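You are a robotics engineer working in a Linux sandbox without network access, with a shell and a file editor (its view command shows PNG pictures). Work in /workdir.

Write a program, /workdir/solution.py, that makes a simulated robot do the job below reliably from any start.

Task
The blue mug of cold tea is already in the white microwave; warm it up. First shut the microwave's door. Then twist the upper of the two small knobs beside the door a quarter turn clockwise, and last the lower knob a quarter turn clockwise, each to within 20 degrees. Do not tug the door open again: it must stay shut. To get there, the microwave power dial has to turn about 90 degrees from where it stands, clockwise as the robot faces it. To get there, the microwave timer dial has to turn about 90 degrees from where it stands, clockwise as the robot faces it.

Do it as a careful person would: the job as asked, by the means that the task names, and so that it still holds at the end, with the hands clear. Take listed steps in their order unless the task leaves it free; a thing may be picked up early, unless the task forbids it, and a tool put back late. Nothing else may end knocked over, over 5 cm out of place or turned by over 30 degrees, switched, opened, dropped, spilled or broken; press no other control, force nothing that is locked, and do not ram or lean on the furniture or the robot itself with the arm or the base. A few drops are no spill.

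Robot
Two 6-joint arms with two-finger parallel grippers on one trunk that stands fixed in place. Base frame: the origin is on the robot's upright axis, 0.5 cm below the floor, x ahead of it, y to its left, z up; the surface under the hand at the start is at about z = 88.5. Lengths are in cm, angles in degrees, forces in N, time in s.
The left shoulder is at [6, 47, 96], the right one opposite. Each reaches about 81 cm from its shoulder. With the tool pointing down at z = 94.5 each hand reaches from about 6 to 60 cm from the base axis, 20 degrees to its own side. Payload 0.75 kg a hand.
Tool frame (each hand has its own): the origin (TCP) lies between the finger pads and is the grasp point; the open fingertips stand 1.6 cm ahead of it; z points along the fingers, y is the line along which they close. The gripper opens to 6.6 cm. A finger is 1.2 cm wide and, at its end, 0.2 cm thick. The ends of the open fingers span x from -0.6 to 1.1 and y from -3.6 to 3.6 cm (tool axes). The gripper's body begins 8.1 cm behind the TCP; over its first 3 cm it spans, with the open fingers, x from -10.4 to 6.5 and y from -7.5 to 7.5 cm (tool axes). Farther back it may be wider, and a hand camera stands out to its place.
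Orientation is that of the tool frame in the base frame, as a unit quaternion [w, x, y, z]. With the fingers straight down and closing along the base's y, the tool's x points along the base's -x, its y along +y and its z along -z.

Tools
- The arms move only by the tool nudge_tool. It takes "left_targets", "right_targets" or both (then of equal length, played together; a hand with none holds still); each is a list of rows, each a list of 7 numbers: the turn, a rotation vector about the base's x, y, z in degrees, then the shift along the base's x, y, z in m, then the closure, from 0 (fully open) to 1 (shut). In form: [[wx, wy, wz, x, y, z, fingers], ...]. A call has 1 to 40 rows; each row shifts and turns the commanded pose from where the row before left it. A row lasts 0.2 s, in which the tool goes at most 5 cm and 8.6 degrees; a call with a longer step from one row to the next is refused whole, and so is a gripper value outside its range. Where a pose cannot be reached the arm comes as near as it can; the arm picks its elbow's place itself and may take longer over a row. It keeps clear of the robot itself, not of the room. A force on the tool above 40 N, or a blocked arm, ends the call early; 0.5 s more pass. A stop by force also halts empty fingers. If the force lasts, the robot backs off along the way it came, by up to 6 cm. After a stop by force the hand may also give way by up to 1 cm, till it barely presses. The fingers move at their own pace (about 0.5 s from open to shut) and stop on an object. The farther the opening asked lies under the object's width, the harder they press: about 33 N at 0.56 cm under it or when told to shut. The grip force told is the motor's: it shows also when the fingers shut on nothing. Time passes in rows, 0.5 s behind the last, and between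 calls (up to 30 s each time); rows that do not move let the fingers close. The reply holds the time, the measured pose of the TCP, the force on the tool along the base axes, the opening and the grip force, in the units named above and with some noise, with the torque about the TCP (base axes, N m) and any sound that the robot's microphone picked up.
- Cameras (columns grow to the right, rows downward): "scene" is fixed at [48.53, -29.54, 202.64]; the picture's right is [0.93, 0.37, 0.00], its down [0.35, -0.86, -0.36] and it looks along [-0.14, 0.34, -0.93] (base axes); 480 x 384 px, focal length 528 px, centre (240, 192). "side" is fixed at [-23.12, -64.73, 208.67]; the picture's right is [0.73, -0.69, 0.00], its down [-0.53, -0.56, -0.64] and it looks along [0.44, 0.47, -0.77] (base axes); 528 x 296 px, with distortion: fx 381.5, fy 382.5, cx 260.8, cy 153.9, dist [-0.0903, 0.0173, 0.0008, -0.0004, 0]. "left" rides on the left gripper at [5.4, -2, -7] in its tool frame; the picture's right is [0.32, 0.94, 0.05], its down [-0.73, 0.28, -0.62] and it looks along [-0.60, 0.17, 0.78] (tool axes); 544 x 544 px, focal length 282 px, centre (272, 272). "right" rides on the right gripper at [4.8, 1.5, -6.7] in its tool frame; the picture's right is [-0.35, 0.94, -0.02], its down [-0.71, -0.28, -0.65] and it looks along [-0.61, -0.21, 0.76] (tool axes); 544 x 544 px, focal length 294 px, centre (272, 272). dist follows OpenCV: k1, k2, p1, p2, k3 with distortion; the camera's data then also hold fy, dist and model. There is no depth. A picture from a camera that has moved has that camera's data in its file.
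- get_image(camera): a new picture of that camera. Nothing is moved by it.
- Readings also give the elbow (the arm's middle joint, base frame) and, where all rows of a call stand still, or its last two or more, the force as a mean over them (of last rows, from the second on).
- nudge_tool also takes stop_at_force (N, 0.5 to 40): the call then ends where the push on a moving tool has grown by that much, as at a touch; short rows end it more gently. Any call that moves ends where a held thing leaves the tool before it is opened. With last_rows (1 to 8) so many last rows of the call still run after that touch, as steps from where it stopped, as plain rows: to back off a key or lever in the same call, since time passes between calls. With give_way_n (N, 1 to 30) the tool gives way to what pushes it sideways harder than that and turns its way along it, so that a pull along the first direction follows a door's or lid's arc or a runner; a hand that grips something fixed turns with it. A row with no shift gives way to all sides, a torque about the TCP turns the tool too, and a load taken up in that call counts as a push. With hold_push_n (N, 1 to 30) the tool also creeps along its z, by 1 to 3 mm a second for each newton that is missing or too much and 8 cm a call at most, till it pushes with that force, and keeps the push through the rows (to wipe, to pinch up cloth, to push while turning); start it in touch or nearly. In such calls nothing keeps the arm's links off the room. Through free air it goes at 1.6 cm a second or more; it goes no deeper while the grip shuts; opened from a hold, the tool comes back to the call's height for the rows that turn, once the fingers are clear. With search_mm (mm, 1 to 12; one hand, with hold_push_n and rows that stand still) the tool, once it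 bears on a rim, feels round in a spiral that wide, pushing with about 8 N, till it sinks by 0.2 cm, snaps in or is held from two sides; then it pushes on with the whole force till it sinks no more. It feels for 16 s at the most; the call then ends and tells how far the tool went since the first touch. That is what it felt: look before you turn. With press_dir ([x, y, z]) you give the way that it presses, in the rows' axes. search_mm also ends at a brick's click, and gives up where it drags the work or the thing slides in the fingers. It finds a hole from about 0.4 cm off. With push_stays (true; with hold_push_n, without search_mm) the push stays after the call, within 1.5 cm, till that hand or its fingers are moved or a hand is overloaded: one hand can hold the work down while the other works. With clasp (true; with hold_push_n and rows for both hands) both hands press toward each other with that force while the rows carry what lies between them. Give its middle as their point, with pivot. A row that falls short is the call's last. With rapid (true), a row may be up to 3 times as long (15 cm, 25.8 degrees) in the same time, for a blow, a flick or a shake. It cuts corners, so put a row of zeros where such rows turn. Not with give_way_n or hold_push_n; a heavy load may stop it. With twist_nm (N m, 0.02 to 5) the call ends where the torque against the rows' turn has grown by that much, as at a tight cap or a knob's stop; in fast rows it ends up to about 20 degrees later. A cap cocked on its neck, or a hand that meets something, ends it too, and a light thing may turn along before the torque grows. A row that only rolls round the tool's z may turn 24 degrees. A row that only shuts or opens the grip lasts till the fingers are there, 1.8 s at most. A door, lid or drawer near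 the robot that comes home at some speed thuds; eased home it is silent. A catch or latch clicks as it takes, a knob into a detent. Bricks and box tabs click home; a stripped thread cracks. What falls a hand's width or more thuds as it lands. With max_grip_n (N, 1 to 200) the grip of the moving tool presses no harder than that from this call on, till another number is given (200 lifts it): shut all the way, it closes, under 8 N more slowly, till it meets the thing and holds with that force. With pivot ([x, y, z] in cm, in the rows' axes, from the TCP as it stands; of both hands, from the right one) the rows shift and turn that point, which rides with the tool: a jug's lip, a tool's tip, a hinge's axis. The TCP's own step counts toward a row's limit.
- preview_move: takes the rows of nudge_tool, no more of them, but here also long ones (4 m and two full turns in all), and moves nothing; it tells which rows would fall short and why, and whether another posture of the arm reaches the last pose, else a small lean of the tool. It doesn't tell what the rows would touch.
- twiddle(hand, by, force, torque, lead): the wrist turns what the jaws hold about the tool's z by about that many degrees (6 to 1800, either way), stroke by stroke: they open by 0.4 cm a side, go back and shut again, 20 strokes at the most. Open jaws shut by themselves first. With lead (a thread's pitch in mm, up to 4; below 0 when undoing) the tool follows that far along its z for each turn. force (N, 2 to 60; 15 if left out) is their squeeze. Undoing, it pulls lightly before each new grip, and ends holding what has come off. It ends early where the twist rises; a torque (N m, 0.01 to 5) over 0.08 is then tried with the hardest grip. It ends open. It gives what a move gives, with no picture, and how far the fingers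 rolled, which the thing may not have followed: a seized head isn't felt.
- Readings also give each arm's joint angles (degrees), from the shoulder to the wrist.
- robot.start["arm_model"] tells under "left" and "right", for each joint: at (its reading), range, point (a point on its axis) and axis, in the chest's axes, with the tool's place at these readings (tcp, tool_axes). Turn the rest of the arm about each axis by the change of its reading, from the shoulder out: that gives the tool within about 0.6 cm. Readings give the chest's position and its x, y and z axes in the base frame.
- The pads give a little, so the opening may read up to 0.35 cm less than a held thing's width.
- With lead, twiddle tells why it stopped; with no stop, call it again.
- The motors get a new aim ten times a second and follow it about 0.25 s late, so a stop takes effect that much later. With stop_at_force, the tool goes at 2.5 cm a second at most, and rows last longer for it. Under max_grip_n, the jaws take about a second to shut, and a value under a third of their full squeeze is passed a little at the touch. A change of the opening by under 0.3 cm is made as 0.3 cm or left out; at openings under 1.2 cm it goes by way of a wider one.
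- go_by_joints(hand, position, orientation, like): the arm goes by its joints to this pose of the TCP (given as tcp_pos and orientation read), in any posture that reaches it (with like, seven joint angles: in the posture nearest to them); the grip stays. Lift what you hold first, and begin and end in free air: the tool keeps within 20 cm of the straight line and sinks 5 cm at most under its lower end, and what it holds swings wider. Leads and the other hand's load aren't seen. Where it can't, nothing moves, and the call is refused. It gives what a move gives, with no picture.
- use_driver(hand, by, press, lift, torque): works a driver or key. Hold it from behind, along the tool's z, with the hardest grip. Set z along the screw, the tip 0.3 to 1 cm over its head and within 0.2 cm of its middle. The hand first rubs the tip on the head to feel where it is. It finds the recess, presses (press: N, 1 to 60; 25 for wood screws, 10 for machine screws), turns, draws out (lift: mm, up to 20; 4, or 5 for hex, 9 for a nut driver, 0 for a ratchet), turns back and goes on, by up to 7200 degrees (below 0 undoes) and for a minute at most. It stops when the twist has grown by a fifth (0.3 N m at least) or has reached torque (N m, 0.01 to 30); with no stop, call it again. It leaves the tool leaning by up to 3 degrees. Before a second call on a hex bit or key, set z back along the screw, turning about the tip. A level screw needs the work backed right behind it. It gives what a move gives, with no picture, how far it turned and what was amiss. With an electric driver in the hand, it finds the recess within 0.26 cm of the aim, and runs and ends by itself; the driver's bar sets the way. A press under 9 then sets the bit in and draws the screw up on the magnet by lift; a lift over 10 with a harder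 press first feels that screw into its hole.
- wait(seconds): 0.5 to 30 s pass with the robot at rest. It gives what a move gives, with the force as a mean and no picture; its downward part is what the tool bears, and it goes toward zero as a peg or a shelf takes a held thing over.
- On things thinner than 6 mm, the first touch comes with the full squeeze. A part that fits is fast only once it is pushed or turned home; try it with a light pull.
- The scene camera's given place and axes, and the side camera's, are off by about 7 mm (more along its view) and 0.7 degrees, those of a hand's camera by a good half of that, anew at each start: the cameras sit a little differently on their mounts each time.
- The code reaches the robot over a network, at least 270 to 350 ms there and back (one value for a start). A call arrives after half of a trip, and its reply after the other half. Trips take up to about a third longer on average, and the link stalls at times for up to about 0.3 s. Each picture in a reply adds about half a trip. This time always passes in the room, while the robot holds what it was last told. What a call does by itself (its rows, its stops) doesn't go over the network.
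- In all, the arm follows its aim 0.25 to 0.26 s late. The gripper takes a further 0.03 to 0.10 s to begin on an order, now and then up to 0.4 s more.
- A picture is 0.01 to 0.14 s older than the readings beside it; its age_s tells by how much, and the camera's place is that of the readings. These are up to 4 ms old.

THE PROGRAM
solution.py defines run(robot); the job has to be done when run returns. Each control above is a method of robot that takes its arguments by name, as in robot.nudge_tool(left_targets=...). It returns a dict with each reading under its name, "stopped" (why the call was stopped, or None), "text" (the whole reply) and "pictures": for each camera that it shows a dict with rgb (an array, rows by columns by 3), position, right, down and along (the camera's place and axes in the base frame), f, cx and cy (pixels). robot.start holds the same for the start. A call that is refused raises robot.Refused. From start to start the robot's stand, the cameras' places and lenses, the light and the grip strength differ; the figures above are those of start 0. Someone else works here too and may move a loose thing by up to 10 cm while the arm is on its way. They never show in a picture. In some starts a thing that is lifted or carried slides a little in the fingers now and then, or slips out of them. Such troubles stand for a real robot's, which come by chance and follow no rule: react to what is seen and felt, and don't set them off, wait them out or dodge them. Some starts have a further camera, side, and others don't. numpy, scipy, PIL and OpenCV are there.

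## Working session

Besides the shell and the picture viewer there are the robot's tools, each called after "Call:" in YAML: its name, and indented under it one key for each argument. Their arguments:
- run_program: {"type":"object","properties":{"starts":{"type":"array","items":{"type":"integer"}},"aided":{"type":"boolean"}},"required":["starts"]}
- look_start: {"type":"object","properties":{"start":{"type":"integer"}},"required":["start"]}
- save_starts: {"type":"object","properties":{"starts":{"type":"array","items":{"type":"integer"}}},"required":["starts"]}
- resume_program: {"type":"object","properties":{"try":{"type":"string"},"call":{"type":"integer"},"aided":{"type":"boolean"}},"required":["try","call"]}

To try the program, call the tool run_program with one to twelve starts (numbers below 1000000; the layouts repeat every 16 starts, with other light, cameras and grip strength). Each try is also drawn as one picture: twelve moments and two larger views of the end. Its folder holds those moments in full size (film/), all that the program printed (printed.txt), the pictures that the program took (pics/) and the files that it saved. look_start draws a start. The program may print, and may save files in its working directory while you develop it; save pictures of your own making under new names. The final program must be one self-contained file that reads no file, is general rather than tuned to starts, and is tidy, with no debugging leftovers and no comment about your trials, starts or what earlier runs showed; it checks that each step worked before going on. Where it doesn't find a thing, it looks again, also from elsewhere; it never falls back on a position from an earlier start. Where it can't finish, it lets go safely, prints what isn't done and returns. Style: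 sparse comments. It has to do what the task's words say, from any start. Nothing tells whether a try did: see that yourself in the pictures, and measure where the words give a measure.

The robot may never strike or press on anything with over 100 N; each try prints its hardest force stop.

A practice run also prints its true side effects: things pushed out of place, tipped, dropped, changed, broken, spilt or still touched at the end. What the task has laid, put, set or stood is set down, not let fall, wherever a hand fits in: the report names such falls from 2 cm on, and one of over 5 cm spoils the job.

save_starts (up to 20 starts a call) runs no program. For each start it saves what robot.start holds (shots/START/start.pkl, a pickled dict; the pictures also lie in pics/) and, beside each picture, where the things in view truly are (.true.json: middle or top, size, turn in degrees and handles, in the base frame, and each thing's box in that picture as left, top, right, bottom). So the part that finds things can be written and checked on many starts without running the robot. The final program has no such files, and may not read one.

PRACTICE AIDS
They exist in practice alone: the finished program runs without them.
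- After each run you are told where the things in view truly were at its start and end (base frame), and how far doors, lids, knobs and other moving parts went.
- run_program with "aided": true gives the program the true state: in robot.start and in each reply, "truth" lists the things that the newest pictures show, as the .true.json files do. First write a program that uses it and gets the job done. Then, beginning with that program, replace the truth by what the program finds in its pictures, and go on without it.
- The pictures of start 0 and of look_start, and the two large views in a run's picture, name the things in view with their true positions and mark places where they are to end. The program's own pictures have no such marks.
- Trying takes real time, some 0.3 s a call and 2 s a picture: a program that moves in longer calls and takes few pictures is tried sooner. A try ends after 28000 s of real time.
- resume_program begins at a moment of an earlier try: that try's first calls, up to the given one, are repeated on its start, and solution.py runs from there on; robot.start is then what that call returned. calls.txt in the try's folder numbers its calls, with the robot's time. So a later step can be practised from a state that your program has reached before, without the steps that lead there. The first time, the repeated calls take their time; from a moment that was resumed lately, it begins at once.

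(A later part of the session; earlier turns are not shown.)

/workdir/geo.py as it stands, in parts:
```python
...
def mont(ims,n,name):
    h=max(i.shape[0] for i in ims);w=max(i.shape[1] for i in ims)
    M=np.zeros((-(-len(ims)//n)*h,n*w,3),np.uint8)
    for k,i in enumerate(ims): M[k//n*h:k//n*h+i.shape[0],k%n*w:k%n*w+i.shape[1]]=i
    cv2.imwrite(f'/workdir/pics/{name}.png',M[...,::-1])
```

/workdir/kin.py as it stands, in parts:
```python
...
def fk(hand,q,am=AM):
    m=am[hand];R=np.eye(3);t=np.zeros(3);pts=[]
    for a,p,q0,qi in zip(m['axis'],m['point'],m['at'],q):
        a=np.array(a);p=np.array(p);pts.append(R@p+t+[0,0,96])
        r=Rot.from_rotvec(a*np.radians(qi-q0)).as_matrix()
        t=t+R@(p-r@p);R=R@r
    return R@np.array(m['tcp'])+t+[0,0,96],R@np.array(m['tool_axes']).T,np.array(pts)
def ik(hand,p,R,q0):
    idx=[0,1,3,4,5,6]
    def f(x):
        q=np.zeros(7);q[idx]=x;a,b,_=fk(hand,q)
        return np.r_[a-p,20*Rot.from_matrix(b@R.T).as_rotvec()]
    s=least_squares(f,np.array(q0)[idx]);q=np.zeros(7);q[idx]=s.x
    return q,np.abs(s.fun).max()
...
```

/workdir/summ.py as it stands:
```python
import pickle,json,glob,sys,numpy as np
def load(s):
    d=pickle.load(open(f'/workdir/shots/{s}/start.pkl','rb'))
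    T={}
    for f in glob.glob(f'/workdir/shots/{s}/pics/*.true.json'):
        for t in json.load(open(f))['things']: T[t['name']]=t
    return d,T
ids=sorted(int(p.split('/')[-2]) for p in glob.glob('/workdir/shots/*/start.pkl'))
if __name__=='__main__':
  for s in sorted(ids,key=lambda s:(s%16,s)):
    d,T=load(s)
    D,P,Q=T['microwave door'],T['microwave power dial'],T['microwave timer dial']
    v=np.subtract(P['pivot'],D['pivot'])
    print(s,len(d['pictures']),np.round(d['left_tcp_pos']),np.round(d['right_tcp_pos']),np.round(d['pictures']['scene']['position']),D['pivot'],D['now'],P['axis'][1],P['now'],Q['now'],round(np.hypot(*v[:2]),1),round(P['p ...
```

Call:
run_program:
  starts: [1,6,9]
  aided: true

```text
start 1: the program ran to its end; ended at 74 s after 50 calls; force stops 1, the hardest at 40 N; side effects: none; picture: runs/004_start1/film.png
truly, at the start (base frame, cm): microwave door middle [46.0, 37.5, 102.9], turned to 99.0 degrees (shut 0.0, open 100.0); microwave power dial middle [61.8, -4.0, 108.2], turned to 0.0 degrees (shut 0.0, open 180.0); microwave timer dial middle [61.8, -4.0, 98.5], turned to -0.0 degrees (shut 0.0, open 300.0); tea mug middle [39.8, -56.2, 92.3], turned -147.0 degrees; muslin tea bundle middle [41.7, -44.6, 88.9]; muslin tea bundle middle [41.7, -37.6, 88.9]; herb brewer nozzle needle middle [64.2, -54.6, 102.6], slid to -0.0 (shut 0.0, open 0.3); herb brewer brew key middle [69.8, -60.6, 103.6], slid to -0.0 (shut 0.0, open 0.3)
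truly, at the end (base frame, cm): microwave door middle [64.6, 19.0, 102.9], turned to 0.0 degrees (shut 0.0, open 100.0); microwave power dial middle [61.8, -4.0, 108.2], turned to 0.0 degrees (shut 0.0, open 180.0); microwave timer dial middle [61.8, -4.0, 98.5], turned to -0.0 degrees (shut 0.0, open 300.0); blue mug middle [82.9, 18.1, 98.7], turned 0.0 degrees; microwave turntable middle [81.1, 18.1, 93.6], turned to 0.0 degrees (shut 0.0, open 90.0); muslin tea bundle middle [41.7, -37.6, 88.9]
truly, parts that move: microwave door turns from 0 (shut) to 100 (open) degrees: 99 at the start, 0 to 99 on the way, 0 at the end; microwave power dial turns from 0 (shut) to 180 (open) degrees: 0 at the start, 0 to 0 on the way, 0 at the end; microwave timer dial turns from 0 (shut) to 300 (open) degrees: -0 at the start, -0 to -0 on the way, -0 at the end; herb brewer nozzle needle slides from 0 (shut) to 3 (open) mm: -0 at the start, -0 to -0 on the way, -0 at the end; herb brewer brew key slides from 0 (shut) to 3 (open) mm: -0 at the start, -0 to -0 on the way, -0 at the end; aroma diffuser lid turns from 0 (shut) to 98 (open) degrees: -0 at the start, -0 to -0 on the way, -0 at the end; microwave turntable turns from 0 (shut) to 90 (open) degrees: 0 at the start, 0 to 0 on the way, 0 at the end
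17.5  35.4] F [-13.4, -15.3, -5.3] [-0.23, 0.01, -0.25] o 3.3 0.1 q [ 54  24   0  70 -44  43 -10] None {'stops so far': '1, the hardest at 40 N'}
40 right 60.8 p [ 50.57  -3.19 108.75] err [-4.03  0.74  3.45] [-68.1  17.5  35.4] F [-12.8, -16.1, -5.0] [-0.23, 0.07, -0.26] o 3.3 0.0 q [ 53  24   0  69 -44  43 -11] None {'stops so far': '1, the hardest at 40 N'}
41 right 61.9 p [ 50.76  -3.14 108.73] err [-4.04  0.79  3.43] [-68.   17.5  35.3] F [-13.8, -16.6, -5.1] [-0.25, 0.05, -0.21] o 3.3 0.0 q [ 53  24   0  68 -43  43 -11] None {'stops so far': '1, the hardest at 40 N'}
42 right 63.0 p [ 50.54  -3.   108.61] err [-3.56  0.93  3.31] [-68.   17.4  35.3] F [6.6, 8.9, 5.7] [0.08, 0.12, -0.02] o 3.3 0.1 q [ 53  24   0  69 -44  43 -10] None {'stops so far': '1, the hardest at 40 N'}
43 right 64.0 p [ 49.69  -2.68 107.33] err [-3.41  1.25  2.03] [-68.6  18.2  35.6] F [13.5, 16.1, 2.9] [0.22, -0.01, 0.21] o 3.3 0.1 q [ 54  24   0  71 -45  43  -8] None {'stops so far': '1, the hardest at 40 N'}
44 right 65.5 p [ 47.71  -2.6  107.14] err [-3.39  1.32  1.84] [-68.8  18.4  35.7] F [14.6, 17.6, 2.2] [0.26, 0.06, 0.18] o 3.3 0.0 q [ 56  22   0  74 -48  43  -5] None {'stops so far': '1, the hardest at 40 N'}
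45 right 67.0 p [ 47.54  -0.93 107.79] err [-3.57  0.99  2.49] [-68.7  12.2  37.7] F [6.0, 9.0, 2.2] [-0.13, 0.21, -0.25] o 3.3 0.0 q [ 57  22   0  76 -51  37   7] None {'stops so far': '1, the hardest at 40 N'}
46 right 68.3 p [ 47.16  -0.84 110.18] err [-3.95  1.08  2.88] [-64.4  11.4  44.8] F [-8.8, -12.5, -7.1] [0.09, -0.2, 0.09] o 3.3 0.1 q [ 56  22   0  68 -37  44  -6] None {'stops so far': '1, the hardest at 40 N'}
47 right 69.7 p [ 47.48  -2.3  109.25] err [-3.62  1.62  1.95] [-65.7  11.4  42.7] F [13.5, 19.0, 4.2] [0.16, -0.21, 0.14] o 3.3 0.2 q [ 54  22   0  68 -30  45 -24] None {'stops so far': '1, the hardest at 40 N'}
48 right 71.2 p [ 47.68  -2.83 106.14] err [-3.42  1.09  1.84] [-70.3  11.6  35.8] F [13.4, 18.8, 3.0] [-0.15, 0.21, -0.19] o 3.3 0.1 q [ 54  20   0  79 -44  36 -11] None {'stops so far': '1, the hardest at 40 N'}
49 right 72.3 p [ 47.21  -3.25 106.62] err [-3.89  0.67  3.32] [-68.1  17.6  35.8] F [-8.2, -15.7, -4.2] [0.18, 0.08, 0.16] o 3.3 0.1 q [ 56  20   0  79 -50  41  -1] None {'stops so far': '1, the hardest at 40 N'}
50 right 74.0 p [ 49.93  -3.12 106.71] err [-4.17  0.81  3.41] [-68.2  17.6  35.5] F [-13.1, -15.2, -3.4] [-0.27, 0.02, -0.25] o 3.3 0.0 q [ 54  24   0  73 -47  40  -6] None {'stops so far': '1, the hardest at 40 N'}

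start 6: the program ran to its end; ended at 78 s after 56 calls; force stops 0; side effects: none; picture: runs/004_start6/film.png
truly, at the start (base frame, cm): microwave door middle [37.7, 18.9, 103.9], turned to 67.2 degrees (shut 0.0, open 100.0); microwave power dial middle [55.2, -11.5, 109.3], turned to 0.0 degrees (shut 0.0, open 180.0); microwave timer dial middle [55.2, -11.5, 99.6], turned to -0.0 degrees (shut 0.0, open 300.0); aroma diffuser power switch middle [56.2, 44.9, 93.4], turned to -28.0 degrees (shut -28.0, open 28.0); aroma diffuser lid middle [65.8, 51.5, 105.5], turned to -0.0 degrees (shut 0.0, open 98.0); muslin tea bundle middle [39.1, -47.2, 89.9]; aroma diffuser middle [66.0, 51.5, 96.8], turned -83.0 degrees
truly, at the end (base frame, cm): microwave door middle [55.3, 11.7, 103.9], turned to -0.0 degrees (shut 0.0, open 100.0); microwave power dial middle [55.2, -11.5, 109.3], turned to 0.0 degrees (shut 0.0, open 180.0); microwave timer dial middle [55.2, -11.5, 99.6], turned to -0.0 degrees (shut 0.0, open 300.0); blue mug middle [73.6, 12.9, 99.8], turned 7.0 degrees; microwave turntable middle [71.8, 12.7, 94.7], turned to 0.0 degrees (shut 0.0, open 90.0); muslin tea bundle middle [39.1, -47.2, 89.9]; aroma diffuser lid middle [65.8, 51.5, 105.5], turned to -0.0 degrees (shut 0.0, open 98.0); muslin tea bundle middle [39.9, -54.1, 89.9]
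truly, parts that move: microwave door turns from 0 (shut) to 100 (open) degrees: 67.2 at the start, -0 to 67.2 on the way, -0 at the end; microwave power dial turns from 0 (shut) to 180 (open) degrees: 0 at the start, 0 to 0 on the way, 0 at the end; microwave timer dial turns from 0 (shut) to 300 (open) degrees: -0 at the start, -0 to -0 on the way, -0 at the end; aroma diffuser power switch turns from -28 (shut) to 28 (open) degrees: -28 at the start, -28 to -28 on the way, -28 at the end; aroma diffuser lid turns from 0 (shut) to 98 (open) degrees: -0 at the start, -0 to -0 on the way, -0 at the end; microwave turntable turns from 0 (shut) to 90 (open) degrees: 0 at the start, 0 to 0 on the way, 0 at the end
0.5  0.7] F [9.0, 11.3, -5.2] [-0.01, 0.21, 0.34] o 3.29 0.1 q [ 62  13   0 116  67 -62 -48] None {}
43 right 61.9 p [ 44.21 -13.08 105.9 ] err [-0.37 -0.42 -0.4 ] [-0.7  0.2  0.5] F [-6.1, -7.5, -0.4] [0.11, -0.1, -0.34] o 3.29 0.1 q [ 60  13   0 114  66 -61 -48] None {}
44 right 63.2 p [ 46.15 -12.91 106.12] err [-0.41 -0.48 -0.18] [-0.3  0.1  0.4] F [-7.5, -9.8, 2.0] [0.11, -0.11, -0.26] o 3.29 0.1 q [ 57  14   0 111  64 -58 -48] None {}
45 right 64.4 p [ 47.24 -12.69 106.1 ] err [-0.32 -0.37 -0.2 ] [-0.4  0.1  0.5] F [-9.0, -10.6, 0.5] [0.14, -0.13, -0.33] o 3.29 0.0 q [ 56  16   0 109  64 -57 -48] None {}
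46 right 65.5 p [ 47.65 -12.66 106.09] err [-0.4  -0.4  -0.21] [-0.5  0.1  0.6] F [-8.5, -9.2, 0.4] [0.08, -0.12, -0.35] o 3.29 0.1 q [ 56  16   0 109  63 -57 -48] None {}
47 right 66.5 p [ 47.88 -12.61 106.05] err [-0.37 -0.37 -0.25] [-0.5  0.1  0.6] F [-8.4, -10.5, 2.2] [0.08, -0.1, -0.34] o 3.29 0.0 q [ 55  16   0 108  63 -57 -48] None {}
48 right 67.6 p [ 47.51 -12.49 105.78] err [-0.05 -0.17 -0.52] [-0.9  0.1  0.6] F [6.5, 4.5, 1.2] [-0.1, 0.17, 0.35] o 3.29 0.0 q [ 56  16   0 109  63 -57 -48] None {}
49 right 68.9 p [ 46.52 -12.37 104.93] err [-0.04  0.06 -1.37] [-1.7  0.6  0.7] F [7.6, 10.1, -3.2] [-0.06, 0.15, 0.37] o 3.29 0.0 q [ 57  16   0 110  64 -58 -48] None {}
50 right 70.1 p [ 44.63 -12.58 104.81] err [ 0.05  0.08 -1.49] [-2.   0.6  0.7] F [8.5, 11.9, -5.2] [-0.09, 0.15, 0.31] o 3.29 0.1 q [ 59  15   0 113  65 -60 -48] None {}
51 right 71.5 p [ 43.98 -11.06 106.08] err [-0.37 -0.39 -0.22] [-1.1 -0.1  0.7] F [-5.1, -12.0, 1.5] [-0.12, 0.12, 0.29] o 3.29 0.1 q [ 61  15   0 110  67 -61 -40] None {}
52 right 72.8 p [ 44.14 -10.79 106.42] err [-0.21 -0.12 -1.88] [-2.4  0.4  0.2] F [0.1, 0.9, -8.2] [-0.03, -0.24, -0.16] o 3.29 0.0 q [ 62  13   0 107  77 -56 -51] None {}
53 right 74.0 p [ 44.4  -12.55 106.92] err [-0.18  0.11 -1.38] [-1.   0.8  0.3] F [6.4, 13.8, -3.4] [0.09, -0.04, -0.28] o 3.29 0.1 q [ 58   8   0 114  70 -48 -55] None {}
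54 right 75.5 p [ 44.3  -12.9  105.59] err [-0.28 -0.24  0.29] [ 0.  -0.1  0.6] F [1.5, 1.2, 6.5] [-0.02, 0.32, 0.13] o 3.29 0.0 q [ 58  11   0 118  57 -56 -41] None {}
55 right 76.6 p [ 44.23 -12.98 104.13] err [-0.35 -0.32 -0.17] [-0.6 -0.1  1. ] F [-5.2, -10.8, 2.5] [0.01, 0.16, 0.25] o 3.29 0.0 q [ 60  15   0 115  63 -62 -44] None {}
56 right 78.2 p [ 47.06 -12.67 104.09] err [-0.5  -0.35 -0.21] [-0.4 -0.2  0.6] F [-8.9, -9.6, 2.4] [0.12, -0.13, -0.29] o 3.29 0.1 q [ 56  18   0 111  62 -59 -44] None {}

start 9: the program ran to its end; ended at 65 s after 48 calls; force stops 1, the hardest at 40 N; side effects: none; picture: runs/004_start9/film.png
truly, at the start (base frame, cm): microwave door middle [50.3, 21.8, 102.7], turned to 55.8 degrees (shut 0.0, open 100.0); microwave power dial middle [59.3, -8.6, 108.0], turned to 0.0 degrees (shut 0.0, open 180.0); microwave timer dial middle [59.3, -8.6, 98.3], turned to -0.0 degrees (shut 0.0, open 300.0); muslin tea bundle middle [35.8, -40.0, 88.6]
truly, at the end (base frame, cm): microwave door middle [64.4, 14.0, 102.7], turned to -0.0 degrees (shut 0.0, open 100.0); microwave power dial middle [59.3, -8.6, 108.0], turned to 0.0 degrees (shut 0.0, open 180.0); microwave timer dial middle [59.3, -8.6, 98.3], turned to -0.0 degrees (shut 0.0, open 300.0); muslin tea bundle middle [35.8, -40.0, 88.6]
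truly, parts that move: microwave door turns from 0 (shut) to 100 (open) degrees: 55.8 at the start, -0 to 55.8 on the way, -0 at the end; microwave power dial turns from 0 (shut) to 180 (open) degrees: 0 at the start, 0 to 0 on the way, 0 at the end; microwave timer dial turns from 0 (shut) to 300 (open) degrees: -0 at the start, -0 to -0 on the way, -0 at the end; microwave turntable turns from 0 (shut) to 90 (open) degrees: 0 at the start, 0 to 0 on the way, 0 at the end
t at 40 N'}
39 right 53.8 p [ 31.57 -12.68 118.88] err [-20.77  -4.82  13.78] [-5.8  7.6 57.8] F [-7.9, -7.8, -2.1] [-0.22, 0.02, -0.34] o 3.28 0.1 q [  55  -24    0  121  115   -3 -117] None {'stops so far': '1, the hardest at 40 N'}
40 right 54.8 p [ 31.2  -12.47 118.8 ] err [-20.45  -4.68  13.7 ] [-5.8  7.8 58. ] F [3.2, -0.8, -1.2] [0.19, 0.04, 0.29] o 3.28 0.0 q [  56  -24    0  121  114   -4 -116] None {'stops so far': '1, the hardest at 40 N'}
41 right 55.9 p [ 30.32 -12.08 118.69] err [-20.33  -4.4   13.59] [-5.9  7.9 58. ] F [8.0, 8.9, 3.0] [0.17, 0.06, 0.33] o 3.28 0.0 q [  58  -24    0  122  107   -6 -108] None {'stops so far': '1, the hardest at 40 N'}
42 right 57.1 p [ 28.35 -11.92 118.8 ] err [-20.31  -4.45  13.7 ] [-5.9  7.9 57.8] F [6.8, 9.4, 3.2] [0.11, 0.06, 0.34] o 3.28 0.1 q [  63  -26    0  123  103  -11 -104] None {'stops so far': '1, the hardest at 40 N'}
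43 right 58.4 p [ 28.28 -10.36 119.59] err [-20.59  -4.88  14.49] [-6.1 -2.6 58. ] F [3.0, -0.4, 6.6] [-0.19, 0.21, 0.21] o 3.28 0.1 q [ 64 -23   0 125  46 -17 -41] None {'stops so far': '1, the hardest at 40 N'}
44 right 59.6 p [ 28.38  -9.98 120.2 ] err [-20.49  -4.5   13.1 ] [-1.9 -2.9 58.3] F [-2.2, -0.9, -4.9] [0.06, -0.1, -0.31] o 3.28 0.1 q [ 65 -23   0 121  73 -13 -64] None {'stops so far': '1, the hardest at 40 N'}
45 right 60.8 p [ 28.27 -10.72 119.84] err [-20.39  -3.25  12.74] [ 3.5  5.  54.5] F [0.7, 0.6, -2.7] [-0.21, -0.02, -0.34] o 3.28 0.0 q [  61  -24    0  120  119   -7 -113] None {'right hand out of reach, approached as far as the arm can': "row 2 (row 2: the arm can't take that pose from this posture; short by 0.8 cm and 5.0 degrees)", 'stops so far': '1, the hardest at 40 N'}
46 right 61.9 p [ 28.39 -10.72 120.2 ] err [-20.27  -3.25  16.1 ] [ 1.1  9.2 54.4] F [3.8, 12.0, 3.5] [-0.05, 0.08, -0.31] o 3.28 0.0 q [ 61 -24   0 120 104  -6 -99] None {'right hand out of reach, approached as far as the arm can': "row 1 (row 1: the arm can't take that pose from this posture; short by 0.5 cm and 1.0 degrees)", 'stops so far': '1, the hardest at 40 N'}
47 right 62.9 p [ 28.18 -11.08 119.95] err [-20.48  -3.61  16.85] [ 2.2  8.2 55.4] F [3.1, 2.8, 5.4] [0.04, 0.11, 0.26] o 3.28 0.1 q [ 66 -24   0 121  90 -16 -83] None {'stops so far': '1, the hardest at 40 N'}
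48 right 64.5 p [ 30.88 -11.54 119.41] err [-20.77  -3.75  16.31] [ 1.8  8.5 54.8] F [-8.1, -8.0, -3.0] [0.05, -0.01, -0.36] o 3.28 0.0 q [ 60 -23   0 121  85 -10 -80] None {'stops so far': '1, the hardest at 40 N'}
```

```bash
cd /workdir; for s in 1 9; do echo == $s; sed -e "s/'stops so far[^}]*//" runs/004_start$s/printed.txt | sed -n '1,34p' | grep -v 'pic \(left\|right\)' | awk '{ if (length($0)>260) print substr($0,1,420); else print }' | sed -e 's/  */ /g; s/, 0.0, -0.0.*//' | sed -n "2,26p"; done
```

```text
== 1
2 left 7.3 p [ 38.26 50.67 128.1 ] err [-0.21 0.33 0.1 ] [-1. 1.2 -0.1] F [-10.1, -8.6, -14.8] [0.1, -0.1, 0.28] o 0.0 25.4 q [-34 0 0 61 58 117 -71] None {}
3 left 9.1 p [ 38.71 51.02 113.89] err [ 0.24 0.68 -0.13] [-1.7 1.9 -0.6] F [12.0, 10.4, 6.3] [-0.25, 0.07, -0.22] o 0.0 26.1 q [-34 -6 0 96 50 100 -96] None {}
5 left 14.6 p [ 45.28 17.39 113.42] err [-0.33 0.57 -0.33] [-0.1 0.9 -0.7] F [-9.4, 8.1, -4.5] [0.19, 0.32, 0.05] o 0.0 25.5 q [ 38 -8 0 104 -9 22 10] None {}
6 pic scene [38.9
7 left 17.6 p [ 56.78 11.33 113.15] err [-0.43 0.27 -0.45] [ 0.1 0.6 -1.1] F [-11.9, 13.0, -4.8] [-0.23, -0.07, -0.25] o 0.0 25.7 q [ 42 18 0 76 -47 29 53] None {}
8 pic scene [9.2
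10 left 20.6 p [ 59.12 10.9 113.04] err [-0.31 0.21 -0.53] [ 0.3 0.5 -1. ] F [-14.1, 12.9, -4.6] [-0.15, -0.07, -0.17] o 0.0 25.8 q [ 41 22 0 70 -50 32 55] None {}
11 pic scene [5.2
12 left 22.7 p [ 60.33 10.66 113. ] err [-0.44 0.1 -0.56] [ 0. 0.5 -1.6] F [-17.3, 13.7, -5.5] [-0.1, -0.2, -0.29] o 0.0 26.0 q [ 41 25 0 66 -50 32 55] None {}
13 pic scene [2.4
14 left 24.6 p [ 60.86 10.59 113.01] err [-0.81 0.07 -0.54] [-0. 1.1 -1.3] F [-29.3, 21.9, -6.8] [-0.22, -0.03, -0.2] o 0.0 25.7 q [ 41 27 0 63 -50 34 55] None {}
15 pic scene [1.0
16 left 26.5 p [ 61.29 10.33 113.07] err [-0.83 -0.19 -0.48] [-0.2 0.8 -1.2] F [5.9, -6.0, 3.1] [-0.11, 0.03, -0.1] o 0.0 0.1 q [ 41 28 0 62 -50 35 55] stopped in row 1 (left hand): the force on the tool passed its limit at 40 N (the readings are from after the stop); the commanded pose is now the measured one {'heard': 'click', }
17 pic scene [0.0
19 left 29.3 p [ 50.07 10.42 112.87] err [ 0.4 -0.13 -0.68] [1. 0.8 0.2] F [11.9, -14.1, 2.2] [-0.15, 0.05, -0.27] o 0.0 0.0 q [ 52 12 0 86 -67 41 76] None {}
21 left 33.0 p [ 33.34 35.09 125.52] err [0.34 0.09 0.52] [0. 0.2 0.1] F [0.6, -2.1, -8.4] [-0.05, -0.31, 0.02] o 0.0 0.1 q [ 26 -27 0 86 -4 82 6] None {}
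22 pic scene [0.0
23 right 36.0 p [ 32.1 -13.18 122.47] err [-3.9 0.82 4.47] [ 3.6 -3.4 36.8] F [-2.2, 1.6, 7.7] [-0.26, 0.26, -0.12] o 6.6 0.1 q [ 53 -25 0 118 -18 3 19] None {'right hand out of reach, approached as far as the arm can': "row 8 (row 8: the arm can't take that pose from this posture; short by 1.1 cm and 5.0 degrees)", }
24 right 38.5 p [ 37.32 -3.3 115.82] err [-3.78 0.6 3.52] [16.8 -4.3 31.9] F [-5.4, -14.1, -8.2] [0.17, -0.22, 0.15] o 6.6 0.0 q [ 61 1 0 92 -40 30 62] None {}
26 right 40.9 p [ 45.12 -3.3 113.7 ] err [-3.98 0.62 3.4 ] [11. -3.7 34.7] F [-8.5, -11.6, -0.8] [-0.14, 0.18, -0.25] o 6.6 0.1 q [ 53 9 0 90 -56 17 70] None {}
28 right 43.7 p [ 52.1 -3.1 111.51] err [-4. 0.83 3.26] [-4.8 -3.3 36.9] F [-13.7, -11.9, -0.2] [-0.14, 0.33, 0.09] o 6.6 0.0 q [ 47 20 0 91 -157 25 153] None {}
30 right 45.9 p [ 52.19 -3.16 111.49] err [-3.91 0.77 3.24] [-4.8 -3.2 36.6] F [-11.7, -13.0, -0.8] [-0.19, 0.16, 0.17] o 3.3 0.0 q [ 47 20 0 91 -156 25 152] None {}
32 right 48.1 p [ 52.4 -3.23 111.92] err [-3.7 0.7 3.67] [-68.1 -34.1 17. ] F [-6.5, -9.5, 3.6] [-0.18, 0.26, 0.07] o 3.3 0.0 q [ 48 26 0 92 -159 46 176] None {'right hand out of reach, approached as far as the arm can': 'row 4 (row 4: joint 6 at its end (1 is at the shoulder); short by 0.1 cm and 3.0 degrees)', }
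34 right 52.5 p [ 52.19 -3.39 102.05] err [-3.91 0.54 3.5 ] [-67.9 17.3 35.2] F [-11.1, -16.5, -2.4] [0.14, -0.15, 0.25] o 3.3 0.1 q [ 51 28 0 76 -53 34 1] None {}
== 9
2 left 7.1 p [ 36.42 28.14 128.08] err [-0.31 0.26 0.08] [0. 0. 0.9] F [-2.8, 2.9, 0.2] [0.09, 0.26, -0.18] o 0.0 24.4 q [ 18 -25 0 90 28 63 -30] None {}
3 left 8.8 p [ 36.94 27.78 113.23] err [ 0.21 -0.1 -0.4 ] [0.6 0.7 0.2] F [11.1, -3.8, 6.2] [0.2, 0.21, -0.18] o 0.0 24.6 q [ 18 -29 0 121 41 41 -50] None {}
5 left 12.0 p [ 44.61 14.14 113.03] err [-0.46 0.16 -0.52] [0.6 0.6 0.5] F [-9.8, 10.9, -5.5] [0.16, 0.27, 0.01] o 0.0 24.4 q [ 41 -5 0 102 -4 22 4] None {}
6 pic scene [38.3
7 left 14.8 p [ 55.96 6.7 112.6 ] err [-0.31 -0.1 -0.8 ] [ 0.7 0.5 -0. ] F [-14.0, 16.4, -5.5] [-0.21, -0.11, -0.23] o 0.0 24.3 q [ 45 22 0 70 -44 29 48] None {}
8 pic scene [7.9
10 left 17.5 p [ 58.13 5.99 112.52] err [-0.31 -0.22 -0.85] [ 0.9 0.6 -0.1] F [-16.7, 17.7, -7.6] [-0.12, -0.16, -0.21] o 0.0 24.4 q [ 45 27 0 63 -46 32 50] None {}
11 pic scene [4.5
12 left 19.4 p [ 59.25 5.67 112.52] err [-0.51 -0.27 -0.84] [0.6 0.7 0.1] F [-22.6, 22.8, -6.9] [-0.17, -0.05, -0.24] o 0.0 24.7 q [ 45 30 0 58 -46 34 51] None {}
13 pic scene [2.1
14 left 21.0 p [ 59.56 5.37 112.05] err [-1.09 -0.44 -1.3 ] [ 1.2 1.5 -0.3] F [11.7, -14.6, 3.7] [0.14, 0.02, 0.13] o 0.0 0.0 q [ 45 32 0 56 -46 35 50] stopped in row 2 (left hand): the force on the tool passed its limit at 40 N (the readings are from after the stop); the commanded pose is now the measured one {'heard': 'click', }
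15 pic scene [-0.0
17 left 23.5 p [ 49.02 6.84 113.14] err [ 0.31 -0.22 -0.21] [-0.1 0.2 -0.5] F [12.7, -15.7, 3.0] [-0.22, 0.06, -0.27] o 0.0 0.0 q [ 54 13 0 84 -65 36 74] None {}
19 left 27.1 p [ 33.23 35.17 126.04] err [0.23 0.17 1.04] [-0.6 0. 0.5] F [0.9, -2.2, -9.1] [-0.03, -0.24, 0.06] o 0.0 0.0 q [ 26 -28 0 85 -4 82 6] None {}
20 pic scene [-0.0
21 right 30.2 p [ 32.54 -12.8 122.43] err [-3.46 1.2 4.43] [ 2.6 -3.9 37.5] F [1.5, 0.0, 6.9] [-0.33, 0.24, 0.06] o 6.6 0.1 q [ 52 -24 0 117 12 2 -12] None {'right hand out of reach, approached as far as the arm can': "row 8 (row 8: the arm can't take that pose from this posture; short by 1.0 cm and 5.0 degrees)", }
22 right 31.2 p [ 32.62 -12.7 122.23] err [-6.1 -6.27 10.13] [ 12.4 -28.2 56.9] F [0.4, 0.0, 5.1] [-0.1, -0.06, 0.01] o 6.6 0.0 q [ 52 -23 0 117 14 2 -14] None {'right hand out of reach, approached as far as the arm can': "row 1 (row 1: the arm can't take that pose from this posture; short by 1.9 cm and 6.0 degrees)", }
24 right 32.6 p [ 32.67 -12.65 122.09] err [-14. -5.39 11.99] [ 8. -18.5 57.9] F [-3.8, -3.4, -1.4] [0.09, -0.13, -0.02] o 6.6 0.0 q [ 52 -23 0 117 15 2 -15] None {'right hand out of reach, approached as far as the arm can': "row 1 (row 1: the arm can't take that pose from this posture; short by 2.5 cm and 3.0 degrees)", }
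26 right 34.1 p [ 32.78 -12.64 122.09] err [-20.86 -4.64 14.04] [-2.6 5.1 58.4] F [-0.7, -1.0, 4.6] [-0.35, 0.27, 0.11] o 6.6 0.1 q [ 52 -23 0 117 15 2 -15] None {'right hand out of reach, approached as far as the arm can': "row 1 (row 1: the arm can't take that pose from this posture; short by 1.7 cm and 6.0 degrees)", }
28 right 36.1 p [ 32.8 -12.64 122.07] err [-20.84 -4.64 14.02] [-2.4 5.2 58.4] F [-2.9, -2.3, 1.6] [-0.17, 0.11, 0.06] o 3.28 0.0 q [ 52 -23 0 117 15 2 -16] None {}
30 right 40.4 p [ 33.17 -12.7 122.08] err [-20.47 -4.7 14.03] [-13. -56.1 6.6] F [-3.4, -10.8, 2.3] [-0.28, 0.18, 0.17] o 3.28 0.1 q [ 64 13 0 115 28 -104 33] None {'right hand out of reach, approached as far as the arm can': 'row 13 (row 13: joint 5 at its end (1 is at the shoulder); short by 0.1 cm and 4.0 degrees)', }
32 right 44.6 p [ 33.05 -12.51 111.04] err [-20.59 -4.51 12.69] [-6.2 9.2 58.2] F [1.0, 0.6, -10.1] [0.23, -0.31, 0.03] o 3.28 0.0 q [ 52 -18 0 131 -2 -13 0] None {}
34 right 47.9 p [ 26.27 -11.75 118.05] err [-20.4 -4.49 12.95] [-6.6 8.4 58. ] F [3.8, -0.1, -5.8] [0.04, -0.07, 0.33] o 3.28 0.1 q [ 68 -27 0 125 100 -16 -100] None {}
```

```bash
cd /workdir
python3 - <<'E'
from kin import *
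from geo import mont
np.set_printoptions(suppress=True,linewidth=200)
L=pickle.load(open('runs/004_start6/log.pkl','rb'))
prev=None
for i,r in enumerate(L):
    if '_cmd' in r and r['_cmd'][0]=='right' and i>30:
        q=np.array(r['right_joint angles']);p,R,_=fk('right',q)
        w,x,y,z=r['right_orientation'];Rm=Rot.from_quat([x,y,z,w]).as_matrix()
        qm,_=ik('right',np.array(r['right_tcp_pos']),Rm,q)
        qc,_=ik('right',*r['_cmd'][1:],q)
        if prev is not None: print(i,(p-r['right_tcp_pos']).round(2),'dq',np.delete(qm-prev,2).round(1),'lag',np.delete(qc-qm,2).round(2))
        prev=qm
ims=[r['pictures']['left']['rgb'][::-1,::-1] for r in L[1:] if 'left' in r['pictures']]+[r['pictures']['right']['rgb'][::-1,::-1] for r in L[1:] if 'right' in r['pictures']][:2]
mont(ims,3,'a')
E
grep -A1 left runs/004_start6/printed.txt | sed -n '12,30p' | cut -c1-200|sed -e 's/  */ /g'
```

```text
34 [ 0.   -0.04  0.  ] dq [ -5.8  12.5   4.1 -46.6  -0.6  40.9] lag [-0.01  0.62 -0.73  0.05 -0.84  0.67]
36 [-0.   -0.04  0.02] dq [ 0.   0.  -0.1 -0.1 -0.1  0. ] lag [-0.03  0.58 -0.67  0.1  -0.79  0.66]
38 [-0.03  0.03  0.03] dq [ 0.   0.6  0.1  0.1 -1.4 90.1] lag [-0.06  0.   -0.76 -0.07  0.65  0.62]
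40 [-0.   -0.05  0.05] dq [ -0.1   9.8   5.6 -10.2  -6.7 -71.7] lag [ 0.08  0.89 -1.28  1.1  -0.06 -1.13]
42 [-0.04  0.   -0.01] dq [  7.9 -12.5   6.9  10.1  -1.9 -11. ] lag [ 0.4  -1.31 -0.63  1.22 -0.52 -0.57]
43 [ 0.   -0.01  0.02] dq [-2.1 -0.2 -1.6 -0.9  1.8 -0.1] lag [-0.01  0.71 -1.79  0.67 -0.1  -0.48]
44 [-0.02 -0.   -0.  ] dq [-2.4  1.6 -2.9 -1.3  2.1  0.1] lag [-0.    0.98 -1.86  0.71  0.01 -0.73]
45 [-0.03 -0.02  0.02] dq [-1.2  1.2 -1.8 -0.7  1.2 -0.2] lag [ 0.08  0.78 -1.6   0.82 -0.13 -0.66]
46 [-0.02 -0.02  0.01] dq [-0.5  0.4 -0.6 -0.4  0.5 -0. ] lag [ 0.03  0.92 -1.84  0.91 -0.11 -0.71]
47 [-0.05 -0.    0.02] dq [-0.2  0.3 -0.4 -0.1  0.2  0. ] lag [ 0.05  0.81 -1.77  0.96 -0.1  -0.76]
48 [-0.05  0.04  0.03] dq [ 0.5  0.1  0.5  0.2 -0.5 -0.1] lag [ 0.3   0.05 -1.11  1.17 -0.37 -0.55]
49 [ 0.02 -0.05  0.04] dq [ 1.3 -0.   1.5  0.7 -1.1  0.1] lag [ 0.13 -0.94 -1.06  1.07 -0.33 -0.52]
50 [ 0.01 -0.05 -0.01] dq [ 2.3 -1.6  2.9  1.2 -2.2  0. ] lag [ 0.24 -1.21 -0.97  1.15 -0.38 -0.4 ]
51 [ 0.04 -0.    0.  ] dq [ 2.   0.4 -3.   2.1 -1.   7.8] lag [ 0.02  0.89 -1.9   1.07 -0.2  -0.28]
52 [-0.01 -0.02 -0.03] dq [  0.1  -1.7  -3.4   9.8   4.9 -10.5] lag [-0.17 -1.2  -1.84  1.2   0.49 -0.78]
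53 [ 0.03 -0.03  0.02] dq [-3.9 -5.6  6.6 -7.5  8.3 -4.3] lag [-0.2  -0.94 -0.97  0.49  0.05 -0.82]
54 [-0.04  0.02 -0.  ] dq [ -0.1   3.3   4.  -12.2  -7.8  13.6] lag [ 0.06  1.07 -0.97  0.59 -0.41 -0.25]
55 [-0.03 -0.01 -0.  ] dq [ 2.1  3.8 -2.3  5.9 -5.9 -2.5] lag [ 0.1   0.84 -1.79  1.36 -0.29 -0.82]
56 [-0.   -0.02 -0.05] dq [-3.3  2.8 -4.4 -1.8  2.7 -0.2] lag [-0.11  0.8  -1.94  1.15  0.26 -1.04]
13 pic scene [4.1, 0.0, -0.0, 0.0]
14 left 21.6 p [ 53.07 2.64 113.76] err [-0.31 -0.27 -0.79] [ 0.6 0.1 -0.4] F [-14.4, 21.2, -6.8] [-0.22, -0.13, -0.36] o 0.0 21.8 q [ 56 33 0 52 -61 56 68] None {}
15 pic scene [2.2, 0.0, -0.0, 0.0]
16 left 23.2 p [ 53.24 2.52 113.8 ] err [-0.59 -0.44 -0.75] [ 0.6 0.2 -0.3] F [-18.6, 24.3, -9.9] [-0.11, -0.25, -0.36] o 0.0 22.4 q [ 56 34 0 51 -61 56 67] None {}
17 pic scene [2.0, 0.0, -0.0, 0.0]
18 left 24.8 p [ 53.43 2.35 113.83] err [-0.85 -0.67 -0.72] [ 0.6 0.3 -0.3] F [-22.6, 25.1, -9.4] [-0.11, -0.21, -0.22] o 0.0 22.1 q [ 56 34 0 50 -60 56 66] None {}
19 pic scene [1.6, 0.0, -0.0, 0.0]
20 left 26.4 p [ 53.79 2.3 113.84] err [-0.93 -0.77 -0.71] [ 0.6 0.2 -0.6] F [-20.4, 20.5, -7.1] [0.18, 0.17, 0.4] o 0.0 22.0 q [ 56 35 0 48 -60 56 66] None {}
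21 pic scene [0.8, 0.0, -0.0, 0.0]
22 left 28.1 p [ 54.2 2.37 113.82] err [-0.97 -0.75 -0.73] [ 0.4 0.2 -0.5] F [-25.5, 25.8, -8.0] [0.09, -0.01, 0.27] o 0.0 22.6 q [ 55 35 0 47 -60 56 65] None {'heard': 'click'}
23 pic scene [0.1, 0.0, -0.0, 0.0]
24 pic left [0.1, 0.0, -0.0, 0.0]
25 left 30.9 p [ 41.68 0.67 112.18] err [ 0.22 -0.87 -2.37] [ 2.2 0.4 -0.2] F [9.8, -21.0, 2.9] [-0.18, 0.11, -0.39] o 0.0 22.2 q [ 69 25 0 68 -68 65 81] None {}
26 pic left [-0.0, 0.0, -0.0, 0.0]
27 left 35.0 p [ 33.46 34.51 123.83] err [ 0.46 -0.49 -1.17] [0.7 0.7 0.1] F [2.7, -2.5, -6.7] [-0.12, -0.33, 0.05] o 0.0 22.7 q [ 28 -28 0 90 -6 79 7] None {}
28 pic scene [-0.0, 0.0, -0.0]
```

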